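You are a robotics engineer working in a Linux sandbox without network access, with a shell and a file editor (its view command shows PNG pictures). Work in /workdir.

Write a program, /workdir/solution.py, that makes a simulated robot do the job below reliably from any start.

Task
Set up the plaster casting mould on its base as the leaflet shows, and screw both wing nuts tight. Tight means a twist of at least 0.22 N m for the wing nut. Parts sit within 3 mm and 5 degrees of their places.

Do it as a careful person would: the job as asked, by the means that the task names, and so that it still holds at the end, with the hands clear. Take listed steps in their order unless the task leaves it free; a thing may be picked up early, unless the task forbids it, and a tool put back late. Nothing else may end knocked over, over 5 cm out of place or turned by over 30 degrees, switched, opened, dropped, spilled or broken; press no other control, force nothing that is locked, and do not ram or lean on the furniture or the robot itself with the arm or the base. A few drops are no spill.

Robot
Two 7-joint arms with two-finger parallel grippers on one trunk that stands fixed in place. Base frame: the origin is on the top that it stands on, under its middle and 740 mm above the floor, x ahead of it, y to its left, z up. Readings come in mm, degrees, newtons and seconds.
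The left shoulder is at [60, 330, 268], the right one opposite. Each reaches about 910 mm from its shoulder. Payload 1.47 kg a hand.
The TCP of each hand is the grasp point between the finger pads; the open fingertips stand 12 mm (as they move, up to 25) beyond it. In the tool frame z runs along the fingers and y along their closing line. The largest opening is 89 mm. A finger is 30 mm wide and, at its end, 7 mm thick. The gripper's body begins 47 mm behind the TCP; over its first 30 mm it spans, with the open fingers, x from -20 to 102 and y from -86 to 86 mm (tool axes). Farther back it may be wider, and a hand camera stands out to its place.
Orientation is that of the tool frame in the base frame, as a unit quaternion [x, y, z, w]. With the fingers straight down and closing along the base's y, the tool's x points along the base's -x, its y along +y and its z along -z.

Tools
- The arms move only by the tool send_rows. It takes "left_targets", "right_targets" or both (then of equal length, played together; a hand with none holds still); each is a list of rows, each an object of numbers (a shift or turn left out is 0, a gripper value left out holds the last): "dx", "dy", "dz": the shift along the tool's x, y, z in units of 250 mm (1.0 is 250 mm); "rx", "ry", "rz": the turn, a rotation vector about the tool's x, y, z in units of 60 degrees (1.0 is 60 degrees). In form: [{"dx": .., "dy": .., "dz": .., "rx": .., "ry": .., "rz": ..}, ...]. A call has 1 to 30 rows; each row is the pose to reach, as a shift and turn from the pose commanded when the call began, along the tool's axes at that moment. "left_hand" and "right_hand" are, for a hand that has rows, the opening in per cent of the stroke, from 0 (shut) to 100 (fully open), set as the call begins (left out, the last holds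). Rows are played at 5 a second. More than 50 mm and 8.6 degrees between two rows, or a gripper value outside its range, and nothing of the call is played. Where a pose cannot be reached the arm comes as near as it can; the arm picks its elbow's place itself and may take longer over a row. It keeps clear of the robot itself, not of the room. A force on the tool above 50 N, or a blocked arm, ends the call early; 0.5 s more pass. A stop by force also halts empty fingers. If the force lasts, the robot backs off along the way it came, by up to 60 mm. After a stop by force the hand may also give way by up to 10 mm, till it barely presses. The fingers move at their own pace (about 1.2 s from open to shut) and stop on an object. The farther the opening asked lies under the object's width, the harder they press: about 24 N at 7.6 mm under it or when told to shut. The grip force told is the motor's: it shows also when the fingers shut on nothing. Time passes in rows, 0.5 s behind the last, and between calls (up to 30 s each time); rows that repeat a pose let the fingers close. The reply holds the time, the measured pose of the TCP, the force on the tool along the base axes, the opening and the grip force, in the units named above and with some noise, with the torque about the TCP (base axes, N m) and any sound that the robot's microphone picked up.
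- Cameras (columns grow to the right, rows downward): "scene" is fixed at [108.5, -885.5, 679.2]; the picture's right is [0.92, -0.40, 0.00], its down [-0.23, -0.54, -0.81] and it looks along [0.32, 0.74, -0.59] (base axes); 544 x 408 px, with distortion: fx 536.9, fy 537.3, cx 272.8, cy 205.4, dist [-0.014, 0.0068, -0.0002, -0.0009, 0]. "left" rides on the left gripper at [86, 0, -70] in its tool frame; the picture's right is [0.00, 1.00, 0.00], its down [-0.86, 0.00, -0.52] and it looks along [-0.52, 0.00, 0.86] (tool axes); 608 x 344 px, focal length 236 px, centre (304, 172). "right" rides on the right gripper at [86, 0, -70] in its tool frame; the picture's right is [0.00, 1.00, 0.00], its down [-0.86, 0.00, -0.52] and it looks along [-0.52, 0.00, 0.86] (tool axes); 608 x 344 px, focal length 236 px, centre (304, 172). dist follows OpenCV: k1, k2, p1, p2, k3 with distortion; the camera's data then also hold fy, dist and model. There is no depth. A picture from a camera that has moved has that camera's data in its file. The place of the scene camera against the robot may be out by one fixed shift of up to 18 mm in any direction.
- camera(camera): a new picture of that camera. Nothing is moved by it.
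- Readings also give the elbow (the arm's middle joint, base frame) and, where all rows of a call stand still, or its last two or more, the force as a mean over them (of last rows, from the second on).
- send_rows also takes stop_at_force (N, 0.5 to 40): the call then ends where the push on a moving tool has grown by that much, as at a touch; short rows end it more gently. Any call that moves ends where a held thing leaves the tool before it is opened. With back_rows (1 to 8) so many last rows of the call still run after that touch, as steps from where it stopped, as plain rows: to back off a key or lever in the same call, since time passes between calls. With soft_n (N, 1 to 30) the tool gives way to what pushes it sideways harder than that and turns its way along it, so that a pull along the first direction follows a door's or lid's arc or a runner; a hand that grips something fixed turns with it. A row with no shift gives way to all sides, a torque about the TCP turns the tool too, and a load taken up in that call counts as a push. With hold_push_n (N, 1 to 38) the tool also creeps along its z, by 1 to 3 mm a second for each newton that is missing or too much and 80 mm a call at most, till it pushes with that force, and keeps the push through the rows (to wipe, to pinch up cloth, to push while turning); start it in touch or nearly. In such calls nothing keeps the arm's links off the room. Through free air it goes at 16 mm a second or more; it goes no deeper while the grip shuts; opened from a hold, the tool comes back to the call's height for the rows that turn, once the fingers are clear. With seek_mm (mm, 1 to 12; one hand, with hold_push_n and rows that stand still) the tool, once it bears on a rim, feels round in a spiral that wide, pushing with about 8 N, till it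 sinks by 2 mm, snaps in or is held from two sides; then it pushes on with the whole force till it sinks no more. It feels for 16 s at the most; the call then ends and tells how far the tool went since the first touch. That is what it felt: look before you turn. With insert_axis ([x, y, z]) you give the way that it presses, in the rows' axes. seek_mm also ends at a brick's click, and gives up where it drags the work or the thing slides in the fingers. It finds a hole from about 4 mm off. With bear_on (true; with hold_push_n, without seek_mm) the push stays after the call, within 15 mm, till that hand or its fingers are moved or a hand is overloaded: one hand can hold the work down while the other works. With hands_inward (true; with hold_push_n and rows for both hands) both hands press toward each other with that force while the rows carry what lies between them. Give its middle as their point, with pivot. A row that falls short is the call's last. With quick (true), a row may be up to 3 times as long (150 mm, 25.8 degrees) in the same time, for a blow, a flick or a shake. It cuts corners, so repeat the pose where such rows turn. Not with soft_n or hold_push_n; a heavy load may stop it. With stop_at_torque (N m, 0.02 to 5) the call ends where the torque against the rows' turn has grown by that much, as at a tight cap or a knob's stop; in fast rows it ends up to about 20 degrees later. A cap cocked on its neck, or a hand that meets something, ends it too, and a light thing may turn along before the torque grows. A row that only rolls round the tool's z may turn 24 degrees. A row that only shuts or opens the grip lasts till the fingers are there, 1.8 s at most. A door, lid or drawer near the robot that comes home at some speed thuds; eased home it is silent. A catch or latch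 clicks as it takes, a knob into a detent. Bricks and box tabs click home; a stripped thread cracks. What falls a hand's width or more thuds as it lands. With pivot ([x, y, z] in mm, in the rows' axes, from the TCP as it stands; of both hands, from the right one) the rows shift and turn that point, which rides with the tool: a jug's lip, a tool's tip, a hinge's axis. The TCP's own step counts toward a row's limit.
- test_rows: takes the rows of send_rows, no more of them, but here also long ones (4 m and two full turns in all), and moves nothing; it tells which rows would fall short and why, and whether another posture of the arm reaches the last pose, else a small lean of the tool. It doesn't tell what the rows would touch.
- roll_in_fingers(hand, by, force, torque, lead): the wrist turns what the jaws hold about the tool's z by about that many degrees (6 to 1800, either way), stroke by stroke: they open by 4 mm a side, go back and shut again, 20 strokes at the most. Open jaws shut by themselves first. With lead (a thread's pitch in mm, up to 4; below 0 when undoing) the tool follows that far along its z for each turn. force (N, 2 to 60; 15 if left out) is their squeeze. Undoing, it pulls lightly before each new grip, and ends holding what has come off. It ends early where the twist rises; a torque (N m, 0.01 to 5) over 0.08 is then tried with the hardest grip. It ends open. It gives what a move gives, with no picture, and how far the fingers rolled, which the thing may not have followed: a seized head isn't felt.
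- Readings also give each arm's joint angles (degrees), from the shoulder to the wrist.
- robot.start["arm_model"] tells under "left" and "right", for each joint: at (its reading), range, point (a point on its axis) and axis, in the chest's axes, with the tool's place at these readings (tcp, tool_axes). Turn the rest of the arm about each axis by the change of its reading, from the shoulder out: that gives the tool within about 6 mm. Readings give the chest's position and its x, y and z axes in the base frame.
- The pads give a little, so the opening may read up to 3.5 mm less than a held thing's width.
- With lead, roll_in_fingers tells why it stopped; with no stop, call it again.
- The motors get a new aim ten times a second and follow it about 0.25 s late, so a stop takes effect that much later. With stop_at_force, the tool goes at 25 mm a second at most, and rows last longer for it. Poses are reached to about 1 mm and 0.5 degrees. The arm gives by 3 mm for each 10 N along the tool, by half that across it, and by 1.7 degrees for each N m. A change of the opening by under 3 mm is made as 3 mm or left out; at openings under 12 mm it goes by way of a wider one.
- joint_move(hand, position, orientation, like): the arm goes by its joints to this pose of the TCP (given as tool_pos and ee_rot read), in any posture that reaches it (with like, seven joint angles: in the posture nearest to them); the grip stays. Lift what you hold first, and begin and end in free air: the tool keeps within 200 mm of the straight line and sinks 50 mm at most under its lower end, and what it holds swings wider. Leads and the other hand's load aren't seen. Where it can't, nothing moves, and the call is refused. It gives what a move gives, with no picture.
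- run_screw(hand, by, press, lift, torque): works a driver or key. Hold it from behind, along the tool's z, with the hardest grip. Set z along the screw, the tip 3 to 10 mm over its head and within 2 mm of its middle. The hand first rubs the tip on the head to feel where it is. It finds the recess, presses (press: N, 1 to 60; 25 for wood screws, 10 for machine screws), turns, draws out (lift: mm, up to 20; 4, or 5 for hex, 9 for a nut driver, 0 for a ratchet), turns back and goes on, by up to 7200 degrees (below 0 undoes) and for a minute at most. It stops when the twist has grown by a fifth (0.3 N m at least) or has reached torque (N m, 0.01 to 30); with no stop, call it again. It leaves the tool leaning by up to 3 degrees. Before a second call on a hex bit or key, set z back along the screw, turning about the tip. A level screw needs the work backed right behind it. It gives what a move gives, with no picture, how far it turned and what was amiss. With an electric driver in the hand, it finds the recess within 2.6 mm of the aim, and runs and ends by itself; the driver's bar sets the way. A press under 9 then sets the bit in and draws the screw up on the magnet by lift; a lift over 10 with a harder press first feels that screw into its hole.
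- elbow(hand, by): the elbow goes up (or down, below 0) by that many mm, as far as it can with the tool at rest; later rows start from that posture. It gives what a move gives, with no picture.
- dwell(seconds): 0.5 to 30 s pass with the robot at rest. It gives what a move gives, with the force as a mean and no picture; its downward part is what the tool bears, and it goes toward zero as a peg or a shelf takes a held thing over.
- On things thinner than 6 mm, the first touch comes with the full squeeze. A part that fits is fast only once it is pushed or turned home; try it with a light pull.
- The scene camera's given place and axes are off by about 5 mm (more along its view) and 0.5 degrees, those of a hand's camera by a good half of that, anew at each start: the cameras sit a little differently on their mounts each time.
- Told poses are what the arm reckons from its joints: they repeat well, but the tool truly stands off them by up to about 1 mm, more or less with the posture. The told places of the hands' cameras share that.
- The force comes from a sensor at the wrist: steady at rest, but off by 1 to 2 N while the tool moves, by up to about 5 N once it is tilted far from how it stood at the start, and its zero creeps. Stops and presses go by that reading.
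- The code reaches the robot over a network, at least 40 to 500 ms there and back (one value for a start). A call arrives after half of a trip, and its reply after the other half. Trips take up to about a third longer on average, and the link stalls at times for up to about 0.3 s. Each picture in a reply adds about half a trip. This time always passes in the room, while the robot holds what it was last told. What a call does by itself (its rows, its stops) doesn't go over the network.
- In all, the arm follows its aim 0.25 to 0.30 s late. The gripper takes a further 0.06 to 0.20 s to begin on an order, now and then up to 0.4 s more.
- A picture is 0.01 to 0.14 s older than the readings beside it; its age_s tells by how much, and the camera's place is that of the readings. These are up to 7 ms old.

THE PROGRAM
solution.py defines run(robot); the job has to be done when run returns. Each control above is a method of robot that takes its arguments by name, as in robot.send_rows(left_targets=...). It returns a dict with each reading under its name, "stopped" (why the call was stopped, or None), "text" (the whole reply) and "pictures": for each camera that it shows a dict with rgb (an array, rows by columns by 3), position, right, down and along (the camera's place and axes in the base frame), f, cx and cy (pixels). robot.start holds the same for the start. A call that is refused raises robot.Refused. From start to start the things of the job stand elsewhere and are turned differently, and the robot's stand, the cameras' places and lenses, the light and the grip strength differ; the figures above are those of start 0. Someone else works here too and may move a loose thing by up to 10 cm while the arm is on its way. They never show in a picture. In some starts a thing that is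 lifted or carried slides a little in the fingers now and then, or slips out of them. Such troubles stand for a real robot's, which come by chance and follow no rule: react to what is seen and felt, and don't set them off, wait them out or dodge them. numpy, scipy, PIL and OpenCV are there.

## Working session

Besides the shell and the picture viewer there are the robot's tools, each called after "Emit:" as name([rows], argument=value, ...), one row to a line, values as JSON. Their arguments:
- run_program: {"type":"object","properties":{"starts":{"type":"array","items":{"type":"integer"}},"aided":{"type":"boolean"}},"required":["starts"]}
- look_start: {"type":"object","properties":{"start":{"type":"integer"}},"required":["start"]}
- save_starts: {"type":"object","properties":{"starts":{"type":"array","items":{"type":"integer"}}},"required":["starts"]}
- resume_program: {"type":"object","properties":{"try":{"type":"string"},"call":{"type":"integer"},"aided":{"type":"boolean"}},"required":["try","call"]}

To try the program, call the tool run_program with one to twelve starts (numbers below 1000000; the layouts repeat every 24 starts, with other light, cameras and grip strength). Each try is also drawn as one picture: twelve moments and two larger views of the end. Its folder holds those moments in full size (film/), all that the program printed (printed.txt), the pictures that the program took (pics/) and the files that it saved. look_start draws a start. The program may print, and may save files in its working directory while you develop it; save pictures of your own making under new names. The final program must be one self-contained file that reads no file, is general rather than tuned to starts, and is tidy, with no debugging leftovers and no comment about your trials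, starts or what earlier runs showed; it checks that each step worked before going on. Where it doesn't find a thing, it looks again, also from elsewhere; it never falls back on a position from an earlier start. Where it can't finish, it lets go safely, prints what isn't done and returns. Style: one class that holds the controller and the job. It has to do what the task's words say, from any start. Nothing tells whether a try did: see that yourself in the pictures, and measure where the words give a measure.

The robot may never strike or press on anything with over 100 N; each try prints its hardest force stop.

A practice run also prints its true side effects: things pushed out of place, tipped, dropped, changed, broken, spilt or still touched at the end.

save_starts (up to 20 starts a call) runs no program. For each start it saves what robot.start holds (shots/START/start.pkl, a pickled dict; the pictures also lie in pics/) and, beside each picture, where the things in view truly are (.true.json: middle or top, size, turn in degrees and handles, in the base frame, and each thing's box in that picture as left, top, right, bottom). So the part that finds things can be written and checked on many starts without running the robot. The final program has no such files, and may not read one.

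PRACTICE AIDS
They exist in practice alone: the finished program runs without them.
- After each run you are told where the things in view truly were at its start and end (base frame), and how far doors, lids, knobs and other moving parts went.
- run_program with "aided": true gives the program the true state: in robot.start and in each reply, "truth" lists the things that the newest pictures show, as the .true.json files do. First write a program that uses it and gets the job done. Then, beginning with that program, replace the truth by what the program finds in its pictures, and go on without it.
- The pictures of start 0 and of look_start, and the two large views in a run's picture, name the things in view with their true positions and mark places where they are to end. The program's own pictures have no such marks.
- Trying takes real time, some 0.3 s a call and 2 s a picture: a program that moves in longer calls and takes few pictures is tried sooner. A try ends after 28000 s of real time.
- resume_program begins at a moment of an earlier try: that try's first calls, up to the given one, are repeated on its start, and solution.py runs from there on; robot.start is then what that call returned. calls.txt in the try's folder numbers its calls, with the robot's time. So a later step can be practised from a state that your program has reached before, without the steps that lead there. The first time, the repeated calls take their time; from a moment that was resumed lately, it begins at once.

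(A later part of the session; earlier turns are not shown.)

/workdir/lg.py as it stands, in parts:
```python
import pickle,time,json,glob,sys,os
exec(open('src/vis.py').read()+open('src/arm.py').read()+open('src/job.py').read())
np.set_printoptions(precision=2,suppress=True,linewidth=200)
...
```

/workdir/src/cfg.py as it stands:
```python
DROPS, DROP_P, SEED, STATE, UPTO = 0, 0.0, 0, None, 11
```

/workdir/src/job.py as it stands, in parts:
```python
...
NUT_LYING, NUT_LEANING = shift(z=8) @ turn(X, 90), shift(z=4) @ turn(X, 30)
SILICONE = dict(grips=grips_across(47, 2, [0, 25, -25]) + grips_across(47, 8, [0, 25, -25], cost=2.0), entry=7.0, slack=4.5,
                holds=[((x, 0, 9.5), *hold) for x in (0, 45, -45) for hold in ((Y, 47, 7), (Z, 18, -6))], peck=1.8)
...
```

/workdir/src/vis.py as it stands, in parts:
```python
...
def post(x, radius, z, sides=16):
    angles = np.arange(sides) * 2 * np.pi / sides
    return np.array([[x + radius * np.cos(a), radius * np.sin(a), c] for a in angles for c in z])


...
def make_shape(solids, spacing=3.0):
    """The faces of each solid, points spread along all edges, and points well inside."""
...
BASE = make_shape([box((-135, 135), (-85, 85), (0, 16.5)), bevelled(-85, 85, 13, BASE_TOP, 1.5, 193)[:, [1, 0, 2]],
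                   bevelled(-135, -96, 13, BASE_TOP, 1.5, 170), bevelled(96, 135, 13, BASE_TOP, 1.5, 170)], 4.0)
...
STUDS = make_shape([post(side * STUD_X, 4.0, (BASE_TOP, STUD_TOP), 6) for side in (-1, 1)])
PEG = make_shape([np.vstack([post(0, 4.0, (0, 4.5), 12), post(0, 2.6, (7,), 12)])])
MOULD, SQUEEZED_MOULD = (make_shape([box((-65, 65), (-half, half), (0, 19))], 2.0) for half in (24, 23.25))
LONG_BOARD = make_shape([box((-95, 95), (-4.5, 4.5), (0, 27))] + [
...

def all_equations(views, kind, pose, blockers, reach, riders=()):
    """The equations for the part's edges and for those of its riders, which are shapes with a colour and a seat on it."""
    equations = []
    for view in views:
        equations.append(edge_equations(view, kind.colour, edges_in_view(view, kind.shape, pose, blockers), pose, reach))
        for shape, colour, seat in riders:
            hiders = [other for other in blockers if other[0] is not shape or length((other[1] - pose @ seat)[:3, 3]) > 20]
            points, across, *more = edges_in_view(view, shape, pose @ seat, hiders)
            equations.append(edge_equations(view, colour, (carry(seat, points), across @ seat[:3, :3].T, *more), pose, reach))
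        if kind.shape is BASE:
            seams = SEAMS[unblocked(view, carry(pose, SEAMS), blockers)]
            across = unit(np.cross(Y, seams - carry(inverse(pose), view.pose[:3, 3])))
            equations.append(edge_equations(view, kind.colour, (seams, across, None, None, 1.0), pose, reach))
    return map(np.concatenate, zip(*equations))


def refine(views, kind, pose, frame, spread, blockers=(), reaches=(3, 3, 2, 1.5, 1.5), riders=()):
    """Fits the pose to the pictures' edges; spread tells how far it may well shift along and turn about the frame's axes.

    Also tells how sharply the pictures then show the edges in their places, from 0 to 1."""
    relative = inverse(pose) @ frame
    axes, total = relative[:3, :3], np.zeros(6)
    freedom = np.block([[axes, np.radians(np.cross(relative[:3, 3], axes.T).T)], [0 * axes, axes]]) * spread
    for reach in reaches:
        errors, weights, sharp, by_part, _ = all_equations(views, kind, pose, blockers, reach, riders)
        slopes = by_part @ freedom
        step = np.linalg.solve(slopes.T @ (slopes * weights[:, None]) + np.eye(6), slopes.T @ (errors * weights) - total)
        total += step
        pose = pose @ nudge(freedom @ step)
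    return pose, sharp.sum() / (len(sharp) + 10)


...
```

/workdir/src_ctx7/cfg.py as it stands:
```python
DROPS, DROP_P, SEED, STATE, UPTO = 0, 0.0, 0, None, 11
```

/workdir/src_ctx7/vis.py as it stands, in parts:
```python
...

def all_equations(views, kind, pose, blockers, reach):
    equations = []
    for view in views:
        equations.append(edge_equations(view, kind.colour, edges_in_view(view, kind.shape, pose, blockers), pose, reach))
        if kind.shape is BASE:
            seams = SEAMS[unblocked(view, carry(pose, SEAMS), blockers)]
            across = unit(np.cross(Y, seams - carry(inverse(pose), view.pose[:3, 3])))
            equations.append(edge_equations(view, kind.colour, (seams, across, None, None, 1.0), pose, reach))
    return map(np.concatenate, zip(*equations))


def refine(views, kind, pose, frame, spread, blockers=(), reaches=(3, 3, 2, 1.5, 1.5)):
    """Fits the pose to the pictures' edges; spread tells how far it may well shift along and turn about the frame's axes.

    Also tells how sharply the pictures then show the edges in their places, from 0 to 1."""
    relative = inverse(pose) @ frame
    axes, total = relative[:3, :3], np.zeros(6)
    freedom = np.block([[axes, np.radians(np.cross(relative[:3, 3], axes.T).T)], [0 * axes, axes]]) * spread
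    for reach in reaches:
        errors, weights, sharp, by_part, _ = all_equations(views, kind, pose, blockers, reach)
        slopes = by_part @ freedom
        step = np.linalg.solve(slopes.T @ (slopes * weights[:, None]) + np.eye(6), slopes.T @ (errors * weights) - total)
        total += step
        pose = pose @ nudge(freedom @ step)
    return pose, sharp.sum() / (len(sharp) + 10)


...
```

```bash
cd /workdir && cp -r src src_ctx8 && python - <<'E'
import re
v=open('src/vis.py').read()
v=v.replace('''PEG = make_shape([np.vstack([post(0, 4.0, (0, 4.5), 12), post(0, 2.6, (7,), 12)])])\n''','')
v=v.replace('''def all_equations(views, kind, pose, blockers, reach, riders=()):
    """The equations for the part's edges and for those of its riders, which are shapes with a colour and a seat on it."""
''','''def all_equations(views, kind, pose, blockers, reach):
''')
a=v.index("        for shape, colour, seat in riders:"); b=v.index("        if kind.shape is BASE:")
v=v[:a]+v[b:]
v=v.replace("reaches=(3, 3, 2, 1.5, 1.5), riders=()):","reaches=(3, 3, 2, 1.5, 1.5)):").replace("blockers, reach, riders)","blockers, reach)")
open('src/vis.py','w').write(v)
j=open('src/job.py').read()
j=j.replace("entry=7.0, slack=4.5,","entry=7.0, slack=5.1,")
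open('src/job.py','w').write(j)
E
grep -n "riders\|PEG" src/*.py; echo "DROPS, DROP_P, FAULT_P, SEED, STATE, UPTO = 0, 0.0, 0.0, 0, None, 11" > src/cfg.py; python build.py dev cfg main; python -c "import ast;ast.parse(open('solution.py').read())"; python -m pyflakes solution.py 2>/dev/null | head; cat sh.sh; ls runs | tail -5; df -h /workdir | tail -1
```

```text
#!/bin/bash
# compact log
grep -v -E "follow|^#[0-9]+ find|^  File|^    |Traceback" runs/$1/log.txt | grep -v -E "held \[( *-?0\.[0-9 ]?)+\]" | sed -E 's/ +/ /g; s/\[-?[0-9.]+, -?[0-9.]+, -?[0-9.]+\]$//; s/ grip \[/ [/; s/ t [0-9.]+$//' | cut -c1-150 | awk '{ if ($0 ~ /^TAKE/) printf "\n%s", $0; else printf " | %s", $0 } END {print ""}' | sed -E 's/ short//g; s/CONFIRM [a-z ]+/OK/g' | cut -c1-${2:-700}
031_start148
031_start153
031_start155
032_start14
032_start16
/dev/vda        252G  6.0G   76G   8% /
```

Emit:
run_program(starts=[110,112,126,153,111,114,115,116], aided=true)

```text
start 110: the program ran to its end; ended at 2264 s after 706 calls; force stops 0; side effects: none; picture: runs/033_start110/film.png
truly, at the start (base frame, mm): mould base middle [294.0, -255.0, 44.0], turned -92.0 degrees; pink bead mould middle [278.0, -50.0, 10.0], turned 6.0 degrees; blue dentil mould middle [163.0, 82.0, 10.0], turned -170.0 degrees; long board middle [417.0, -265.0, 31.0], turned -90.0 degrees; long board middle [457.0, -265.0, 31.0], turned -90.0 degrees; long board middle [497.0, -265.0, 31.0], turned -90.0 degrees; end board middle [280.0, -454.0, 28.0], turned 0.0 degrees; clamp block middle [411.0, -453.0, 27.0], turned 21.0 degrees; end board middle [280.0, -496.0, 28.0], turned 0.0 degrees; clamp block middle [471.0, -523.0, 27.0], turned -129.0 degrees; wing nut middle [90.0, -243.0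, 8.0], turned 97.0 degrees; wing nut middle [411.0, -47.0, 8.0], turned 162.0 degrees; dimmer knob middle [320.0, 140.0, 7.0], turned -90.0 degrees; dimmer knob middle [260.0, 140.0, 7.0], turned -90.0 degrees; dimmer knob middle [320.0, 194.0, 7.0], turned -90.0 degrees; mould leaflet middle [624.0, -265.0, 133.0], turned -90.0 degrees
truly, at the end (base frame, mm): mould base middle [294.0, -255.0, 44.0], turned -92.0 degrees; pink bead mould middle [264.0, -253.0, 28.0], turned -92.0 degrees; blue dentil mould middle [323.0, -255.0, 28.0], turned -92.0 degrees; long board middle [294.0, -256.0, 40.0], turned 88.0 degrees; long board middle [457.0, -265.0, 31.0], turned -90.0 degrees; long board middle [497.0, -265.0, 31.0], turned -90.0 degrees; end board middle [280.0, -454.0, 28.0], turned 0.0 degrees; clamp block middle [411.0, -453.0, 27.0], turned 21.0 degrees; end board middle [280.0, -496.0, 28.0], turned 0.0 degrees; clamp block middle [471.0, -523.0, 27.0], turned -129.0 degrees; wing nut middle [90.0, -243.0, 8.0], turned 97.0 degrees; wing nut middle [411.0, -47.0, 8.0], turned 162.0 degrees; grid frame middle [363.0, 394.0, 4.0], turned -90.0 degrees; cover plate middle [447.0, 387.0, 10.0], turned -90.0 degrees; dimmer knob middle [320.0, 194.0, 7.0], turned -90.0 degrees; dimmer knob middle [260.0, 194.0, 7.0], turned -90.0 degrees
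END t 2263.6 real 2386 cpu 857 setbacks 20 drops 0 Not set or not tight: long board, long board, long board, end board, end board,

start 112: the program ran to its end; ended at 1650 s after 717 calls; force stops 0; side effects: none; picture: runs/033_start112/film.png
truly, at the start (base frame, mm): mould base middle [226.0, -115.0, 44.0], turned 179.0 degrees; pink bead mould middle [415.0, 201.0, 10.0], turned -155.0 degrees; blue dentil mould middle [256.0, 152.0, 10.0], turned 7.0 degrees; long board middle [417.0, -115.0, 31.0], turned -90.0 degrees; long board middle [457.0, -115.0, 31.0], turned -90.0 degrees; long board middle [497.0, -115.0, 31.0], turned -90.0 degrees; end board middle [280.0, -304.0, 28.0], turned 0.0 degrees; clamp block middle [457.0, -256.0, 27.0], turned 143.0 degrees; end board middle [280.0, -346.0, 28.0], turned 0.0 degrees; clamp block middle [447.0, -410.0, 27.0], turned 17.0 degrees; wing nut middle [447.0, 22.0, 8.0], turned -158.0 degrees; wing nut middle [88.0, 165.0, 8.0], turned 120.0 degrees; mould leaflet middle [624.0, -115.0, 133.0], turned -90.0 degrees
truly, at the end (base frame, mm): mould base middle [228.0, -115.0, 44.0], turned 180.0 degrees; pink bead mould middle [228.0, -144.0, 28.0], turned 0.0 degrees; blue dentil mould middle [228.0, -86.0, 28.0], turned 0.0 degrees; long board middle [410.0, -282.0, 25.0], turned 134.0 degrees; long board middle [228.0, -173.0, 38.0], turned 0.0 degrees; long board middle [227.0, -115.0, 38.0], turned 180.0 degrees; end board middle [156.0, -114.0, 40.0], turned 92.0 degrees; clamp block middle [457.0, -256.0, 27.0], turned 143.0 degrees; end board middle [280.0, -346.0, 28.0], turned 0.0 degrees; clamp block middle [447.0, -410.0, 27.0], turned 17.0 degrees; wing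 nut middle [447.0, 22.0, 8.0], turned -158.0 degrees; grid frame middle [363.0, 544.0, 4.0], turned -90.0 degrees; cover plate middle [447.0, 537.0, 10.0], turned -90.0 degrees; switch leaflet middle [624.0, 540.0, 133.0], turned -90.0 degrees
END t 1649.8 real 1670 cpu 269 setbacks 20 drops 0 Not set or not tight: long board, end board, clamp, clamp, wing nut, wing nut

start 126: the program ran to its end; ended at 2115 s after 962 calls; force stops 0; side effects: none; picture: runs/033_start126/film.png
truly, at the start (base frame, mm): mould base middle [224.0, -51.0, 44.0], turned -22.0 degrees; pink bead mould middle [307.0, 238.0, 10.0], turned -2.0 degrees; blue dentil mould middle [175.0, 136.0, 10.0], turned -13.0 degrees; long board middle [417.0, -115.0, 31.0], turned -90.0 degrees; long board middle [457.0, -115.0, 31.0], turned -90.0 degrees; long board middle [497.0, -115.0, 31.0], turned -90.0 degrees; end board middle [280.0, -304.0, 28.0], turned 0.0 degrees; clamp block middle [445.0, -314.0, 27.0], turned 48.0 degrees; end board middle [280.0, -346.0, 28.0], turned 0.0 degrees; clamp block middle [192.0, -254.0, 27.0], turned 23.0 degrees; wing nut middle [473.0, 96.0, 8.0], turned -147.0 degrees; wing nut middle [344.0, -223.0, 8.0], turned 169.0 degrees; mould leaflet middle [621.0, -95.0, 133.0], turned -90.0 degrees
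truly, at the end (base frame, mm): mould base middle [223.0, -52.0, 44.0], turned -22.0 degrees; pink bead mould middle [212.0, -79.0, 28.0], turned -22.0 degrees; blue dentil mould middle [234.0, -26.0, 28.0], turned -22.0 degrees; long board middle [200.0, -106.0, 38.0], turned -22.0 degrees; long board middle [244.0, 2.0, 38.0], turned -22.0 degrees; long board middle [222.0, -52.0, 38.0], turned 158.0 degrees; end board middle [287.0, -78.0, 40.0], turned -112.0 degrees; clamp block middle [313.0, -88.0, 45.0], turned 158.0 degrees; end board middle [157.0, -25.0, 40.0], turned 68.0 degrees; clamp block middle [133.0, -15.0, 45.0], turned -22.0 degrees; wing nut middle [327.0, -94.0, 82.0], turned 103.0 degrees; wing nut middle [273.0, -198.0, 7.0], turned 132.0 degrees; dimmer knob middle [320.0, 290.0, 7.0], turned -90.0 degrees; dimmer knob middle [260.0, 290.0, 7.0], turned -90.0 degrees; switch leaflet middle [624.0, 540.0, 133.0], turned -90.0 degrees
END t 2114.7 real 2320 cpu 561 setbacks 20 drops 0 Not set or not tight: wing nut

start 153: the program ran to its end; ended at 1060 s after 559 calls; force stops 0; side effects: none; picture: runs/033_start153/film.png
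truly, at the start (base frame, mm): mould base middle [219.0, -106.0, 44.0], turned 163.0 degrees; pink bead mould middle [249.0, 72.0, 10.0], turned 8.0 degrees; blue dentil mould middle [187.0, 220.0, 10.0], turned 89.0 degrees; long board middle [417.0, -115.0, 31.0], turned -90.0 degrees; long board middle [457.0, -115.0, 31.0], turned -90.0 degrees; long board middle [497.0, -115.0, 31.0], turned -90.0 degrees; end board middle [280.0, -304.0, 28.0], turned 0.0 degrees; clamp block middle [431.0, -298.0, 27.0], turned -32.0 degrees; end board middle [280.0, -346.0, 28.0], turned 0.0 degrees; clamp block middle [412.0, -388.0, 27.0], turned 159.0 degrees; wing nut middle [427.0, 30.0, 8.0], turned 93.0 degrees; wing nut middle [464.0, 143.0, 8.0], turned -134.0 degrees; mould leaflet middle [618.0, -92.0, 133.0], turned -88.0 degrees
truly, at the end (base frame, mm): mould base middle [219.0, -105.0, 44.0], turned 162.0 degrees; pink bead mould middle [210.0, -133.0, 28.0], turned 162.0 degrees; blue dentil mould middle [227.0, -77.0, 28.0], turned 162.0 degrees; long board middle [237.0, -50.0, 38.0], turned 162.0 degrees; long board middle [202.0, -160.0, 38.0], turned -18.0 degrees; long board middle [219.0, -105.0, 38.0], turned -18.0 degrees; end board middle [286.0, -126.0, 40.0], turned 72.0 degrees; clamp block middle [310.0, -135.0, 45.0], turned 162.0 degrees; end board middle [152.0, -84.0, 40.0], turned 72.0 degrees; clamp block middle [126.0, -76.0, 45.0], turned -18.0 degrees; wing nut middle [325.0, -139.0, 82.0], turned -56.0 degrees; wing nut middle [112.0, -71.0, 82.0], turned -5.0 degrees; dimmer knob middle [320.0, 344.0, 7.0], turned -90.0 degrees; dimmer knob middle [320.0, 290.0, 7.0], turned -90.0 degrees; grid frame middle [363.0, 544.0,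 4.0], turned -90.0 degrees; cover plate middle [447.0, 537.0, 10.0], turned -90.0 degrees
END t 1060.3 real 1252 cpu 129 setbacks 0 drops 0 The mould is set up and both wing nuts are tight.

start 111: the program ran to its end; ended at 2112 s after 1034 calls; force stops 0; side effects: none; picture: runs/033_start111/film.png
truly, at the start (base frame, mm): mould base middle [222.0, -137.0, 44.0], turned -177.0 degrees; pink bead mould middle [350.0, 104.0, 10.0], turned 6.0 degrees; blue dentil mould middle [55.0, 107.0, 10.0], turned -163.0 degrees; long board middle [417.0, -115.0, 31.0], turned -90.0 degrees; long board middle [457.0, -115.0, 31.0], turned -90.0 degrees; long board middle [497.0, -115.0, 31.0], turned -90.0 degrees; end board middle [280.0, -304.0, 28.0], turned 0.0 degrees; clamp block middle [338.0, -397.0, 27.0], turned -145.0 degrees; end board middle [280.0, -346.0, 28.0], turned 0.0 degrees; clamp block middle [434.0, -386.0, 27.0], turned 167.0 degrees; wing nut middle [490.0, 21.0, 8.0], turned 106.0 degrees; wing nut middle [384.0, 33.0, 8.0], turned 41.0 degrees; mould leaflet middle [623.0, -108.0, 133.0], turned -91.0 degrees
truly, at the end (base frame, mm): mould base middle [214.0, -122.0, 44.0], turned 176.0 degrees; pink bead mould middle [216.0, -93.0, 28.0], turned 175.0 degrees; blue dentil mould middle [212.0, -151.0, 28.0], turned 175.0 degrees; long board middle [214.0, -122.0, 38.0], turned -5.0 degrees; long board middle [219.0, -64.0, 38.0], turned 175.0 degrees; long board middle [210.0, -180.0, 38.0], turned 175.0 degrees; end board middle [144.0, -116.0, 40.0], turned 85.0 degrees; clamp block middle [311.0, -129.0, 45.0], turned 175.0 degrees; end board middle [284.0, -128.0, 40.0], turned -95.0 degrees;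 clamp block middle [119.0, -115.0, 45.0], turned -6.0 degrees; wing nut middle [326.0, -131.0, 82.0], turned 63.0 degrees; wing nut middle [102.0, -113.0, 82.0], turned -107.0 degrees; dimmer knob middle [320.0, 344.0, 7.0], turned -90.0 degrees; dimmer knob middle [260.0, 344.0, 7.0], turned -90.0 degrees; dimmer knob middle [320.0, 290.0, 7.0], turned -90.0 degrees; dimmer knob middle [260.0, 290.0, 7.0], turned -90.0 degrees
END t 2111.8 real 2384 cpu 533 setbacks 20 drops 0 Not set or not tight: long board, long board, long board, end board

start 114: the program ran to its end; ended at 2091 s after 617 calls; force stops 0; side effects: none; picture: runs/033_start114/film.png
truly, at the start (base frame, mm): mould base middle [208.0, -114.0, 44.0], turned 6.0 degrees; pink bead mould middle [158.0, 38.0, 10.0], turned -7.0 degrees; long board middle [417.0, -115.0, 31.0], turned -90.0 degrees; long board middle [457.0, -115.0, 31.0], turned -90.0 degrees; long board middle [497.0, -115.0, 31.0], turned -90.0 degrees; end board middle [280.0, -304.0, 28.0], turned 0.0 degrees; clamp block middle [408.0, -291.0, 27.0], turned -83.0 degrees; end board middle [280.0, -346.0, 28.0], turned 0.0 degrees; clamp block middle [483.0, -278.0, 27.0], turned 63.0 degrees; wing nut middle [302.0, 209.0, 8.0], turned 40.0 degrees; wing nut middle [378.0, 229.0, 8.0], turned -77.0 degrees; mould leaflet middle [624.0, -115.0, 133.0], turned -90.0 degrees
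truly, at the end (base frame, mm): mould base middle [208.0, -114.0, 44.0], turned 6.0 degrees; pink bead mould middle [205.0, -84.0, 28.0], turned -174.0 degrees; blue dentil mould middle [212.0, -142.0, 28.0], turned 6.0 degrees; long board middle [207.0, -114.0, 38.0], turned 6.0 degrees; long board middle [457.0, -115.0, 31.0], turned -90.0 degrees; long board middle [497.0, -115.0, 31.0], turned -90.0 degrees; end board middle [280.0, -304.0, 28.0], turned 0.0 degrees; clamp block middle [408.0, -291.0, 27.0], turned -83.0 degrees; end board middle [280.0, -346.0, 28.0], turned 0.0 degrees; clamp block middle [483.0, -278.0, 27.0], turned 63.0 degrees; wing nut middle [302.0, 209.0, 8.0], turned 40.0 degrees; wing nut middle [378.0, 229.0, 8.0], turned -77.0 degrees; dimmer knob middle [320.0, 344.0, 7.0], turned -90.0 degrees; dimmer knob middle [320.0, 290.0, 7.0], turned -90.0 degrees; dimmer knob middle [260.0, 290.0, 7.0], turned -90.0 degrees; switch leaflet middle [624.0, 540.0, 133.0], turned -90.0 degrees
END t 2090.9 real 2242 cpu 752 setbacks 20 drops 0 Not set or not tight: long board, long board, long board, end board, end board,

start 115: the program ran to its end; ended at 996 s after 541 calls; force stops 0; side effects: none; picture: runs/033_start115/film.png
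truly, at the start (base frame, mm): mould base middle [247.0, -122.0, 44.0], turned -75.0 degrees; pink bead mould middle [293.0, 113.0, 10.0], turned -17.0 degrees; blue dentil mould middle [55.0, 140.0, 10.0], turned -119.0 degrees; long board middle [417.0, -115.0, 31.0], turned -90.0 degrees; long board middle [457.0, -115.0, 31.0], turned -90.0 degrees; long board middle [497.0, -115.0, 31.0], turned -90.0 degrees; end board middle [280.0, -304.0, 28.0], turned 0.0 degrees; clamp block middle [295.0, -393.0, 27.0], turned -12.0 degrees; end board middle [280.0, -346.0, 28.0], turned 0.0 degrees; clamp block middle [411.0, -367.0, 27.0], turned -151.0 degrees; wing nut middle [418.0, 257.0, 8.0], turned 169.0 degrees; wing nut middle [484.0, 121.0, 8.0], turned 16.0 degrees; mould leaflet middle [624.0, -115.0, 133.0], turned -90.0 degrees
truly, at the end (base frame, mm): mould base middle [248.0, -122.0, 44.0], turned -76.0 degrees; pink bead mould middle [220.0, -129.0, 28.0], turned -76.0 degrees; blue dentil mould middle [277.0, -115.0, 28.0], turned 104.0 degrees; long board middle [305.0, -108.0, 38.0], turned 104.0 degrees; long board middle [192.0, -137.0, 38.0], turned 104.0 degrees; long board middle [248.0, -122.0, 38.0], turned 104.0 degrees; end board middle [265.0, -191.0, 40.0], turned 14.0 degrees; clamp block middle [224.0, -28.0, 45.0], turned -76.0 degrees; end board middle [231.0, -53.0, 40.0], turned -166.0 degrees; clamp block middle [272.0, -215.0, 45.0], turned 104.0 degrees; wing nut middle [220.0, -13.0, 82.0], turned -4.0 degrees; wing nut middle [275.0, -230.0, 82.0], turned 59.0 degrees; dimmer knob middle [320.0, 344.0, 7.0], turned -90.0 degrees; dimmer knob middle [260.0, 344.0, 7.0], turned -90.0 degrees; dimmer knob middle [320.0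, 290.0, 7.0], turned -90.0 degrees; dimmer knob middle [260.0, 290.0, 7.0], turned -90.0 degrees
END t 995.7 real 1203 cpu 115 setbacks 0 drops 0 The mould is set up and both wing nuts are tight.

start 116: the program ran to its end; ended at 965 s after 734 calls; force stops 0; side effects: none; picture: runs/033_start116/film.png
truly, at the start (base frame, mm): mould base middle [282.0, -174.0, 44.0], turned -79.0 degrees; blue dentil mould middle [283.0, 106.0, 10.0], turned -2.0 degrees; long board middle [417.0, -165.0, 31.0], turned -90.0 degrees; long board middle [457.0, -165.0, 31.0], turned -90.0 degrees; long board middle [497.0, -165.0, 31.0], turned -90.0 degrees; end board middle [280.0, -354.0, 28.0], turned 0.0 degrees; clamp block middle [220.0, -433.0, 27.0], turned -169.0 degrees; end board middle [280.0, -396.0, 28.0], turned 0.0 degrees; clamp block middle [451.0, -319.0, 27.0], turned -27.0 degrees; wing nut middle [419.0, 63.0, 8.0], turned 51.0 degrees; wing nut middle [120.0, -78.0, 8.0], turned 132.0 degrees; mould leaflet middle [624.0, -181.0, 133.0], turned -90.0 degrees
truly, at the end (base frame, mm): mould base middle [281.0, -173.0, 44.0], turned -80.0 degrees; pink bead mould middle [252.0, -178.0, 28.0], turned -80.0 degrees; blue dentil mould middle [309.0, -167.0, 28.0], turned -80.0 degrees; long board middle [224.0, -183.0, 38.0], turned -80.0 degrees; long board middle [281.0, -173.0, 38.0], turned -80.0 degrees; long board middle [338.0, -162.0, 38.0], turned -80.0 degrees; end board middle [269.0, -103.0, 40.0], turned -170.0 degrees; clamp block middle [178.0, -426.0, 30.0], turned 13.0 degrees; end board middle [293.0, -242.0, 40.0], turned 11.0 degrees; clamp block middle [298.0, -267.0, 45.0], turned 100.0 degrees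; wing nut middle [120.0, -78.0, 8.0], turned 132.0 degrees; dimmer knob middle [320.0, 240.0, 7.0], turned -90.0 degrees; switch leaflet middle [624.0, 490.0, 133.0], turned -90.0 degrees
END t 965.1 real 1229 cpu 314 setbacks 20 drops 0 Not set or not tight: clamp, wing nut, wing nut
```

```bash
cd /workdir; for s in 110 114; do echo "== $s"; grep -v -E "^#[0-9]+ find" runs/033_start$s/log.txt | sed -E 's/ +/ /g' | cut -c1-170 | awk '/TAKE long/{f=1} f' | head -42; done
```

```text
== 110
TAKE long board right grip [ 0. -0. 54. 0. -0. 180.] gap 31 cost 7.4 #76
#82 follow [ 416.8 -264.2 6.1 90. ] -0.14 long board [0.6 0.6 0.58]
#84 follow [ 416.7 -264.3 6.1 90. ] 0.01 long board [0.8 0.8 0.6]
#91 held [-0.9 -0.1 0.8 0. -1.5 -0.1]
#91 follow [ 294.1 -255.4 0. 88. ] 0.00 base [0.77 0.77 0.56]
#93 held [-0. 0.1 -0. -0. 0. 0.2]
#93 follow [ 293.9 -255.4 0.1 88.1] -0.00 base [0.78 0.59 0.22]
#95 peck short 1.2 [-0.5, 0.8, 0.4]
#98 follow [ 294.1 -254.2 0.1 88.2] 0.05 base [0.79 0.79 0.22]
#98 CONFIRM long board [ 2. 0.7 2. 0. -0.9 0.1] q0.60 t 253.5
#98 LOSE long board [ 294.1 -254.2 13.1 -91.8]
Setback: the long board doesn't seem to sit in its place
#112 FIND long board []
#127 FIND long board []
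Setback: the long board is not to be seen
#139 FIND long board []
#153 FIND long board [ 293.8 -257.4 71.1 89.1] tilt173 0.67 []
 REFUSED joint_move it found no way there; nothing moved
#166 FIND long board []
Setback: the long board is not to be seen
#178 FIND long board []
#192 FIND long board []
Setback: the long board is not to be seen
#204 FIND long board []
#218 FIND long board []
Setback: the long board is not to be seen
 REFUSED joint_move it found no way there; nothing moved
#231 FIND long board []
#245 FIND long board [ 532.1 -142.9 118. 93.4] tilt159 0.45 []
#253 FIND long board []
Setback: the long board is not to be seen
#265 FIND long board []
#279 FIND long board [ 539.1 -231.5 99.5 93.2] tilt161 0.44 []
#289 FIND long board []
Setback: the long board is not to be seen
#301 FIND long board [ 298. -242.7 25.5 -92. ] tilt7 0.36 []
#315 FIND long board [ 293.6 -255.1 16.5 -91.5] tilt1 0.75 []
#327 FIND long board []
Setback: the long board is not to be seen
#339 FIND long board []
#353 FIND long board [ 559.8 -220.8 56.4 -86.4] tilt29 0.45 [0.44]
#361 FIND long board []
== 114
TAKE long board left grip [-0. 0. 54. 0. -0. 0.] gap 31 cost 6.3 #76
#81 follow [ 418.2 -114.9 6. 90.3] -0.00 long board [0.78 0.78 0.58]
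#83 follow [ 418.2 -115. 6.1 90.3] -0.01 long board [0.81 0.81 0.61]
#90 held [-0.1 -0.1 -0.4 -0. -0. -0.1]
#90 follow [ 208.1 -113. 0. 5.9] 0.00 base [0.77 0.77 0.77]
#92 held [-0. 0. 0. -0. -0. -0.]
#92 follow [ 207.7 -112.9 0. 6. ] 0.00 base [0.79 0.78 0.78]
#94 peck short 0.3 [0.8, -0.2, 1.1]
#97 follow [ 207.6 -112.9 0. 6. ] 0.00 base [0.79 0.79 0.72]
#97 CONFIRM long board [-3.1 0.2 2.5 -0. 0.6 -0.2] q0.51 t 251.7
#97 LOSE long board [ 207.6 -112.9 13. -174. ]
Setback: the long board doesn't seem to sit in its place
#111 FIND long board []
#126 FIND long board []
Setback: the long board is not to be seen
#138 FIND long board []
#152 FIND long board []
Setback: the long board is not to be seen
#164 FIND long board []
#178 FIND long board []
Setback: the long board is not to be seen
#190 FIND long board [ 203.2 -117.4 23. -175.9] tilt9 0.49 []
#204 FIND long board []
Setback: the long board is not to be seen
#216 FIND long board []
#230 FIND long board [ 493.1 -182.3 135.7 -179.6] tilt79 0.65 []
#240 FIND long board []
Setback: the long board is not to be seen
#252 FIND long board []
#266 FIND long board []
Setback: the long board is not to be seen
#278 FIND long board []
#292 FIND long board []
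Setback: the long board is not to be seen
#304 FIND long board []
#318 FIND long board []
Setback: the long board is not to be seen
#330 FIND long board []
#344 FIND long board []
Setback: the long board is not to be seen
#356 FIND long board []
#370 FIND long board []
```

```bash
cd /workdir && for s in 112; do echo "== $s"; grep -v -E "^#[0-9]+ find" runs/033_start$s/log.txt | sed -E 's/ +/ /g' | cut -c1-170 | awk '/TAKE long/{f=1} f' | grep -v "held \[\( *-\?0\.[0-9 ]\?\)*\]" | head -120; done
```

```text
== 112
TAKE long board right grip [-0. 0. 54. 0. -0. 0.] gap 31 cost 6.2 #82
#87 follow [ 497.1 -115.7 6. 90. ] -0.00 long board [0.72 0.72 0.57]
#89 follow [ 497. -115.6 6. 89.9] -0.00 long board [0.75 0.75 0.55]
#96 follow [ 226.5 -115.3 -0.1 -0.4] 0.00 base [0.77 0.77 0.56]
#98 held [ 1.3 -0.1 0.1 -0. -0. 0.1]
#98 follow [ 226.3 -115.2 -0. -0.5] -0.00 base [0.79 0.78 0.77]
#100 peck short 9.1 [-1.3, -0.2, 0.9]
#101 firm short 6.6 [-0.1, 0.2, 0.8]
#102 wiggle short 4.7 [-0.4, -0.1, 3.9]
#104 held [-0.9 0.1 3.8 0. -0.9 -0.1]
#104 follow [ 225.5 -115.2 -0. -0.4] 0.00 base [0.78 0.77 0.77]
#106 peck short 24.6 [-0.4, -0.2, 0.9]
#108 follow [ 225.5 -115. -0. -0.4] -0.00 base [0.79 0.78 0.78]
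#110 peck short 23.8 [-0.6, 0.5, 0.0]
#112 follow [ 225.6 -115. 0. -0.4] 0.00 base [0.79 0.78 0.78]
#114 peck short 0.4 [-0.6, 0.2, 1.0]
#117 follow [ 225.4 -115.1 0. -0.4] 0.02 base [0.78 0.78 0.73]
#117 CONFIRM long board [ 1.4 -0. 0.6 0. 0.1 -0. ] q0.48 t 278.1
TAKE long board right grip [ 0. -0. 54. 0. -0. 180.] gap 22 cost 6.7 #117
#121 follow [ 417. -115. 6. 89.9] -0.02 long board [0.71 0.71 0.59]
#123 follow [ 417.1 -114.9 6. 89.9] 0.00 long board [0.81 0.81 0.65]
#130 follow [ 226.5 -115.4 0. -0.4] 0.00 base [0.76 0.76 0.76]
#132 follow [ 227.4 -115.6 0.1 -0.4] 0.06 base [0.86 0.8 0.77]
#136 peck short 2.9 [-0.6, 0.5, -0.5]
#137 firm short 0.2 [-0.6, 0.6, 0.7]
#140 follow [ 227.4 -115.5 0.1 -0.5] 0.02 base [0.79 0.79 0.7 ]
#140 CONFIRM long board [-0.1 -0. 0.2 -0. 0.1 -0.2] q0.49 t 322.4
TAKE long board right grip [ 0. -0. 54. 0. -0. 180.] gap 31 cost 5.8 #140
#145 follow [ 456.8 -114.9 6. 89.9] 0.00 long board [0.74 0.74 0.59]
#147 follow [ 456.8 -114.8 6. 89.9] -0.00 long board [0.78 0.78 0.6 ]
#154 held [ 0.3 -0. 4.9 0. -1.4 0.1]
#154 follow [ 227.4 -114.7 0.1 -0.4] -0.00 base [0.76 0.76 0.34]
#156 held [-0.5 0. 0.7 0. 1.8 -0.1]
#156 follow [ 227.6 -114.8 0.1 -0.3] 0.01 base [0.81 0.81 0.77]
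#160 peck short 3.9 [-1.4, 0.4, 0.4]
#161 firm short 2.8 [-1.0, 0.8, 0.8]
#162 wiggle short 0.8 [-1.3, 1.1, 3.2]
#165 follow [ 228. -115.3 0.1 -0.3] 0.00 base [0.8 0.8 0.7]
#165 CONFIRM long board [ 0.4 -0.5 0.9 -0. -0.2 0.2] q0.40 t 371.5
TAKE end board right grip [ 29. -0. 49. 0. -0. 180.] gap 31 cost 9.5 #165
#170 follow [ 280.1 -304.5 6. -0.2] -0.00 end board [0.87 0.87 0.53]
#172 follow [ 280.1 -304.1 6.1 -0.1] -0.01 end board [0.73 0.73 0.53]
 #176 t=395.7 send_rows ['stopped in row 6 (right hand): the held thing left the tool; the commanded pose is now the measured one']
#176 LOSE end board [ 279.9 -304.1 135.1 0. ]
Setback: the end board slipped out of the fingers
 REFUSED joint_move it found no way there; nothing moved
 REFUSED joint_move it found no way there; nothing moved
#192 FIND end board [ 299. -304.6 5.6 179.7] tilt0 0.81 [0.81 0.81]
TAKE end board right grip [-29. 0. 49. 0. -0. 0.] gap 31 cost 10.1 #192
#196 follow [ 299. -304.6 5.6 179.8] 0.00 end board [0.86 0.86 0.53]
#198 follow [ 298.9 -304.4 5.6 179.6] 0.00 end board [0.79 0.79 0.48]
#205 follow [ 228.3 -114.8 0.1 -0.3] 0.00 base [0.78 0.78 0.39]
#207 held [ 0.4 0. 1.8 0. 3.2 -0. ]
#207 follow [ 228.3 -114.8 0.1 -0.3] 0.01 base [0.76 0.76 0.45]
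#209 peck short 21.9 [-1.0, 1.1, 0.8]
#210 firm short 18.8 [-1.4, 0.7, 0.8]
#212 held [-1.6 0.1 -0. 0. -0. -0.1]
#212 FIND base [ 228.2 -114.4 0.2 -0.4] tilt0 0.50 [0.5 0.29]
#212 follow [ 228.2 -114.4 0.2 -0.4] 0.00 base [0.5 0.5 0.29]
#214 peck short 16.5 [-0.5, 0.4, -0.5]
#215 firm short -1.6 [-0.2, -2.4, 6.8]
#218 follow [ 228.1 -118.3 0.3 -0.3] 0.21 base [0.69 0.66 0.49]
#218 CONFIRM end board [-7.4 -1.1 3.8 0.1 1.7 0.4] q0.50 t 492.2
#218 LOSE end board [ 157.6 -117.9 18.3 -90.3]
Setback: the end board doesn't seem to sit in its place
 REFUSED joint_move it found no way there; nothing moved
 REFUSED joint_move it found no way there; nothing moved
#234 FIND end board [ 156.5 -114.5 17.6 -89.7] tilt0 0.79 [0.79 0.62]
#234 INSPECT [0.8 0.24 0.78]
#234 LOSE long board [228.5 -57.7 13.2 179.7]
Setback: a part has been knocked out of its place
#246 FIND long board [227.9 -32.9 22.5 179.7] tilt113 0.86 [0.86 0.86]
#246 INSPECT [0.78 0.78]
TAKE long board right grip [ 15. 22. 24. -90. 0. -0.] gap 71 cost 10.5 #246
#250 follow [227.9 -32.6 22.5 179.6] 0.00 long board [0.84 0.28 0.17]
#252 follow [227.8 -32.8 22.5 179.5] 0.00 long board [0.88 0.81 0.29]
#256 HANDOVER 40 cost 17.5
TAKE long board left grip [-0. 0. 54. 0. -0. 0.] gap 31 cost 5.5 #275
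#279 follow [290.2 248.2 0. 179.7] 0.00 long board [0.8 0.8 0.64]
#281 follow [289.8 249.2 0. 179.7] 0.12 long board [0.82 0.82 0.7 ]
#288 follow [ 226. -114. 0.2 -0.4] 0.08 base [0.76 0.51 0.4 ]
Setback: something is in the hand's way
 #292 t=679.8 send_rows ['stopped in row 5 (left hand): the held thing left the tool; the commanded pose is now the measured one']
#292 LOSE long board [289.5 249.1 42.1 179.9]
Setback: the long board slipped out of the fingers
 REFUSED joint_move it found no way there; nothing moved
#307 FIND long board [294.2 243.5 4. -1.6] tilt68 0.85 [0.85 0.85]
TAKE long board left grip [ -48. -22. 24. -0. -127. 127.] gap 71 cost 10.0 #307
#311 follow [294.3 243.5 4. -1.6] 0.00 long board [0.84 0.76 0.36]
#313 follow [293.7 244.6 4. -1.8] 0.11 long board [0.91 0.29 0.2 ]
#317 HANDOVER 94 cost 10.6
#330 held [-2.8 0.1 -0.1 -0. -0. 0. ]
TAKE long board right grip [ 0. -0. 54. 0. -0. 180.] gap 31 cost 6.6 #336
#340 follow [ 413.4 -294.3 0. 135.1] 0.11 long board [0.8 0.8 0.58]
#342 follow [ 413.5 -294.2 0. 135.1] 0.00 long board [0.82 0.82 0.61]
#349 follow [ 226.3 -115.2 0.2 -0.3] 0.00 base [0.77 0.31 0.29]
Setback: something is in the hand's way
TAKE long board right grip [-0. 0. 54. 0. -0. 0.] gap 31 cost 6.6 #356
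#360 follow [ 414.3 -294.3 0. 135. ] 0.00 long board [0.82 0.82 0.64]
#362 follow [ 414.1 -294.1 0.1 135. ] 0.00 long board [0.8 0.8 0.59]
#369 follow [ 228.3 -115.6 0.2 -0.5] 0.00 base [0.76 0.57 0.34]
Setback: something is in the hand's way
TAKE long board right grip [-25. -0. 54. 0. -0. 180.] gap 31 cost 9.7 #376
#380 follow [ 412.8 -292.9 0.1 135.2] 0.09 long board [0.81 0.81 0.69]
#382 follow [ 412.9 -292.7 0.1 135.1] 0.00 long board [0.85 0.85 0.64]
#389 follow [ 228.2 -115.4 0.2 -0.5] -0.00 base [0.76 0.22 0.18]
#391 follow [ 228.2 -115.3 0.2 -0.5] 0.00 base [0.76 0.1 0.09]
#393 peck short 22.0 [-0.9, 1.0, 1.4]
#395 held [-1.7 -0.4 -0. 0. -0. -0.6]
#395 follow [ 228.4 -115.2 0.2 -0.4] 0.00 base [0.78 0.12 0.07]
#397 peck short 22.9 [-1.2, 0.6, 1.6]
#399 follow [ 228.3 -115. 0.2 -0.4] -0.00 base [0.77 0.08]
#401 peck short 22.4 [-1.0, 1.4, 1.4]
#403 held [-0.1 1.1 -0.1 0. -0.1 0. ]
#403 follow [ 228.5 -115.2 0.2 -0.4] 0.00 base [0.78 0.18 0.16]
#405 peck short 22.3 [-0.9, 0.9, 0.4]
#407 held [ 0.4 0.8 -0.1 0. -0. 1. ]
#407 follow [ 228.7 -114.8 0.2 -0.4] -0.00 base [0.76 0.22 0.19]
#409 peck short 22.5 [-1.1, 0.5, 0.4]
#411 held [-0.5 -1.4 0. -0. 0. -1. ]
```

```bash
cd /workdir && for s in 126; do echo "== $s"; grep -v -E "^#[0-9]+ find" runs/033_start$s/log.txt | sed -E 's/ +/ /g' | cut -c1-150 | awk '/TAKE wing/{f=1} f' | grep -v "held \[\( *-\?0\.[0-9 ]\?\)*\]" | grep -v "stroke\|twist" | head -90; done
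```

```text
== 126
TAKE wing nut right grip [ -0. 17. 16. -69. 69. 69.] gap 58 cost 5.0 #352
#357 follow [ 342.6 -233.9 8. 169.1] 0.01 wing nut [0.76 0.76 0.37]
#359 follow [ 261.3 -206.2 8.2 140.3] 0.67 wing nut [0.75 0.35 0.27]
TAKE wing nut right grip [ 0. 17. 16. -69. 69. 69.] gap 58 cost 5.9 #359
#363 follow [ 478.2 87.5 8. -147.4] 0.02 wing nut [0.73 0.73 0.31]
#365 FIND wing nut [ 479. 88.1 8. -146. ] tilt90 0.56 [0.56 0.26]
#365 follow [ 479. 88.1 8. -146. ] 0.13 wing nut [0.56 0.56 0.26]
 REFUSED joint_move it found no way there; nothing moved
TAKE wing nut right grip [ 0. -0. 27. 0. -0. 180.] gap 38 cost 5.5 #380
#384 FIND wing nut [403.7 40.9 0. 42.7] tilt0 0.66 [0.6]
#384 follow [403. 41.4 -0. 49.3] 0.24 wing nut [0.66 0.6 ]
#386 follow [403.5 40.7 0. 44.7] 0.00 wing nut [0.66 0.66]
#393 held [ 0.6 -0.1 -0. 0. 0. 1.3]
#393 follow [222.5 -52. 0.4 158.2] 0.00 base [0.76 0.23 0.17]
#395 follow [222.4 -51.9 0.3 158.2] -0.01 base [0.79 0.2 0.12]
#397 peck short 7.9 [-1.4, 0.0, -0.3]
#398 seek short 2.9 [-3.2, 1.8, 0.4]
#496 follow [222.6 -51.1 0.3 157.5] 0.00 base [0.8 0.8 0.28]
TAKE wing nut right grip [ -0. 20. 15. -70. 70. 69.] gap 58 cost 17.6 #496
#501 FIND wing nut [ 262.2 -206.4 8.2 143.6] tilt92 0.65 [0.47 0.43]
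#501 follow [ 262. -206.1 8.2 139.7] 0.01 wing nut [0.65 0.47 0.43]
#503 FIND wing nut [ 261.6 -206.8 8.1 141.7] tilt90 0.64 [0.49 0.42]
#503 follow [ 261.6 -206.5 8.2 139.3] 0.00 wing nut [0.64 0.49 0.42]
#507 LOSE wing nut [ 261.6 -206.5 8.2 139.3]
Setback: the grip on the wing nut failed
#521 FIND wing nut [ 265.4 -206.3 7.9 131.2] tilt89 0.75 [0.74 0.74]
#521 INSPECT [0.76 0.7 0.83 0.72 0.72 0.83 0.78]
TAKE wing nut right grip [ 0. 17. 8. -90. 0. -0.] gap 23 cost 9.0 #521
#525 follow [ 265. -205.4 7.8 128.1] -0.00 wing nut [0.69 0.45 0.44]
#527 follow [ 264.8 -206.7 7.7 133.4] 0.05 wing nut [0.75 0.75 0.42]
#529 LOSE wing nut [ 264.8 -206.7 7.7 133.4]
Setback: the grip on the wing nut failed
#543 FIND wing nut [ 101.1 -373.8 2.2 40.2] tilt41 0.50 [0.5 0.49]
#558 FIND wing nut [ 566.9 -158.5 77.4 64.2] tilt61 0.68 [0.56 0.56]
#566 FIND wing nut [ 562.5 -159.2 78.5 47. ] tilt113 0.60 [0. 0.]
Setback: the wing nut is not to be seen
#578 FIND wing nut [ 265.5 -206.4 8. 132.6] tilt90 0.49 [0.47 0.47]
#592 FIND wing nut [ 556. -152.7 87.8 -93.9] tilt134 0.72 [0.65 0.56]
#598 FIND wing nut [ 567.4 -149.3 87. -111.9] tilt137 0.64 [0.59 0.52]
TAKE wing nut left grip [ 0. 25. 8. 30. 110. 110.] gap 38 cost 27.4 #598
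#603 FIND wing nut [ 565.6 -148.3 87. -112.2] tilt137 0.59 [0.45 0.32]
#603 follow [ 565.6 -148.3 87. -112.2] 0.08 wing nut [0.59 0.45 0.32]
#605 FIND wing nut [ 562.7 -150.6 87. -100.6] tilt137 0.63 [0.4 0.38]
#605 follow [ 562.7 -150.6 87. -100.6] 0.10 wing nut [0.63 0.4 0.38]
#609 LOSE wing nut [ 562.7 -150.6 87. -100.6]
Setback: the grip on the wing nut failed
#619 FIND wing nut [ 565.8 -142.8 85. -134.8] tilt101 0.56 [0.39 0.38]
#634 FIND wing nut [ 267.3 -206.7 8. 136.8] tilt90 0.58 [0.51 0.51]
#646 FIND wing nut [ 112.1 -343.3 -6. 92.2] tilt16 0.56 [0.55 0.53]
Setback: the wing nut is not to be seen
#654 FIND wing nut [ 568.8 -148.5 87.6 69.4] tilt147 0.63 [0.36 0.36]
#654 LOSE wing nut [ 568.8 -148.5 87.6 69.4]
Setback: no grip on the wing nut is within reach
#660 FIND wing nut [ 558.3 -150.4 70.7 -106.2] tilt24 0.60 [0.57 0.54]
#660 LOSE wing nut [ 558.3 -150.4 70.7 -106.2]
Setback: no grip on the wing nut is within reach
#668 FIND wing nut [ 563.3 -142.9 88.9 59.6] tilt116 0.58 [0.37 0. ]
#668 LOSE wing nut [ 563.3 -142.9 88.9 59.6]
Setback: no grip on the wing nut is within reach
#674 FIND wing nut [ 535.2 -284.4 29.3 -22.1] tilt103 0.41 [0. 0.]
#688 FIND wing nut [ 11.5 -79.6 7.9 -3.8] tilt89 0.69 [0.68 0.64]
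#698 FIND wing nut [-40.1 -21.4 54.9 -57. ] tilt128 0.60 [0.44 0.42]
#698 LOSE wing nut [-40.1 -21.4 54.9 -57. ]
Setback: no grip on the wing nut is within reach
 REFUSED joint_move it found no way there; nothing moved
 REFUSED joint_move it found no way there; nothing moved
 REFUSED joint_move it found no way there; nothing moved
 REFUSED joint_move it found no way there; nothing moved
 REFUSED joint_move it found no way there; nothing moved
 REFUSED joint_move it found no way there; nothing moved
#708 FIND wing nut [90.5 66.5 0. 73. ] tilt0 0.62 [0.56 0.55]
#708 INSPECT [0.7 0.73 0.78 0.74 0.73 0.74 0.74]
#708 LOSE wing nut [90.5 66.5 0. 73. ]
Setback: no grip on the wing nut is within reach
#719 FIND wing nut [-28.8 22.6 34.9 49.5] tilt38 0.60 [0.41 0.36]
#719 LOSE wing nut [-28.8 22.6 34.9 49.5]
Setback: no grip on the wing nut is within reach
 REFUSED joint_move it found no way there; nothing moved
 REFUSED joint_move it found no way there; nothing moved
 REFUSED joint_move it found no way there; nothing moved
 REFUSED joint_move it found no way there; nothing moved
 REFUSED joint_move it found no way there; nothing moved
#728 FIND wing nut [ -17.7 45.8 74.9 -140.5] tilt137 0.57 [0.54 0.54]
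#741 FIND wing nut [322.9 345.7 -0. 71.6] tilt0 0.58 [0.54 0.51]
#754 FIND wing nut [ 304.7 401.1 41. -135.4] tilt135 0.50 [0.49 0.49]
Setback: the wing nut is not to be seen
 REFUSED joint_move it found no way there; nothing moved
 REFUSED joint_move it found no way there; nothing moved
 REFUSED joint_move it found no way there; nothing moved
#761 FIND wing nut [-18.6 -89.1 8.1 -6.4] tilt91 0.61 [0.6 0.57]
```

```bash
cd /workdir && for s in 116; do echo "== $s"; grep -v -E "^#[0-9]+ find" runs/033_start$s/log.txt | sed -E 's/ +/ /g' | cut -c1-150 | awk '/TAKE clamp/{f=1} f' | grep -v "held \[\( *-\?0\.[0-9 ]\?\)*\]" | grep -v "stroke\|twist" | head -50; done
```

```text
== 116
TAKE clamp right grip [ 6. -0. 59. 0. -0. 180.] gap 46 cost 5.6 #210
#215 follow [ 436.7 -311.5 0. -26.4] 0.00 clamp [0.89 0.89 0.73]
#217 follow [ 436.6 -311.4 0. -26.5] -0.00 clamp [0.77 0.77 0.58]
#224 follow [ 280.4 -171.7 0.1 100.2] 0.00 base [0.77 0.4 0.39]
#226 follow [ 280.5 -171.8 0.1 100.2] 0.00 base [0.78 0.32 0.28]
#228 peck short -0.1 [0.7, 0.3, 1.2]
#231 follow [ 281.2 -172.2 0.1 99.9] 0.00 base [0.79 0.31 0.31]
#231 CONFIRM clamp [ 0.2 -0.3 -0.5 0.1 0.2 -0.2] q0.70 t 503.4
TAKE clamp right grip [ 6. 0. 59. 0. -0. 0.] gap 46 cost 8.2 #231
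#236 follow [ 236. -429.6 0. -169.4] -0.00 clamp [0.89 0.89 0.83]
#238 follow [ 235.8 -429.5 0. -169.3] 0.00 clamp [0.86 0.86 0.76]
 #242 t=525.2 send_rows ['stopped in row 5 (right hand): the held thing left the tool; the commanded pose is now the measured one']
#242 LOSE clamp [ 235. -429.4 105.9 -169.3]
Setback: the clamp slipped out of the fingers
 REFUSED joint_move it found no way there; nothing moved
 REFUSED joint_move it found no way there; nothing moved
#258 FIND clamp [ 221.9 -442.8 11.3 -162.3] tilt55 0.85 [0.85 0.71]
TAKE clamp right grip [ -8. -0. 55. -103. -0. 148.] gap 46 cost 10.8 #258
#262 follow [ 222.2 -443. 11.3 -162.6] -0.00 clamp [0.76 0.76 0.65]
#264 follow [ 222.1 -443. 11.3 -162.6] 0.00 clamp [0.81 0.81 0.62]
 #268 t=583.3 send_rows ['stopped in row 6 (right hand): the held thing left the tool; the commanded pose is now the measured one']
#268 LOSE clamp [ 221.7 -442.4 169.7 -162.5]
Setback: the clamp slipped out of the fingers
#281 FIND clamp [ 165.5 -449.3 13.8 65.5] tilt90 0.87 [0.87 0.59]
TAKE clamp right grip [26. 0. 44. 0. 60. 0.] gap 46 cost 19.9 #281
 REFUSED joint_move it found no way there; nothing moved
TAKE clamp right grip [ 25. -0. 49. -70. 0. -166.] gap 46 cost 21.7 #282
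 REFUSED joint_move it found no way there; nothing moved
 REFUSED joint_move it found no way there; nothing moved
TAKE clamp right grip [26. 0. 44. 0. 60. 0.] gap 46 cost 28.0 #283
 REFUSED joint_move it found no way there; nothing moved
TAKE clamp right grip [ 25. -0. 49. -70. 0. -166.] gap 46 cost 29.8 #284
 REFUSED joint_move it found no way there; nothing moved
 REFUSED joint_move it found no way there; nothing moved
TAKE clamp right grip [26. 0. 44. 0. 60. 0.] gap 46 cost 36.1 #285
 REFUSED joint_move it found no way there; nothing moved
TAKE clamp right grip [ 25. -0. 49. -70. 0. -166.] gap 46 cost 37.9 #286
 REFUSED joint_move it found no way there; nothing moved
 REFUSED joint_move it found no way there; nothing moved
TAKE clamp right grip [26. 0. 44. 0. 60. 0.] gap 46 cost 44.2 #287
 REFUSED joint_move it found no way there; nothing moved
TAKE clamp right grip [ 25. -0. 49. -70. 0. -166.] gap 46 cost 46.0 #288
 REFUSED joint_move it found no way there; nothing moved
 REFUSED joint_move it found no way there; nothing moved
TAKE clamp right grip [26. 0. 44. 0. 60. 0.] gap 46 cost 52.3 #289
 REFUSED joint_move it found no way there; nothing moved
TAKE clamp right grip [ 25. -0. 49. -70. 0. -166.] gap 46 cost 54.1 #290
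 REFUSED joint_move it found no way there; nothing moved
 REFUSED joint_move it found no way there; nothing moved
Setback: no grip brings the clamp to its place
```

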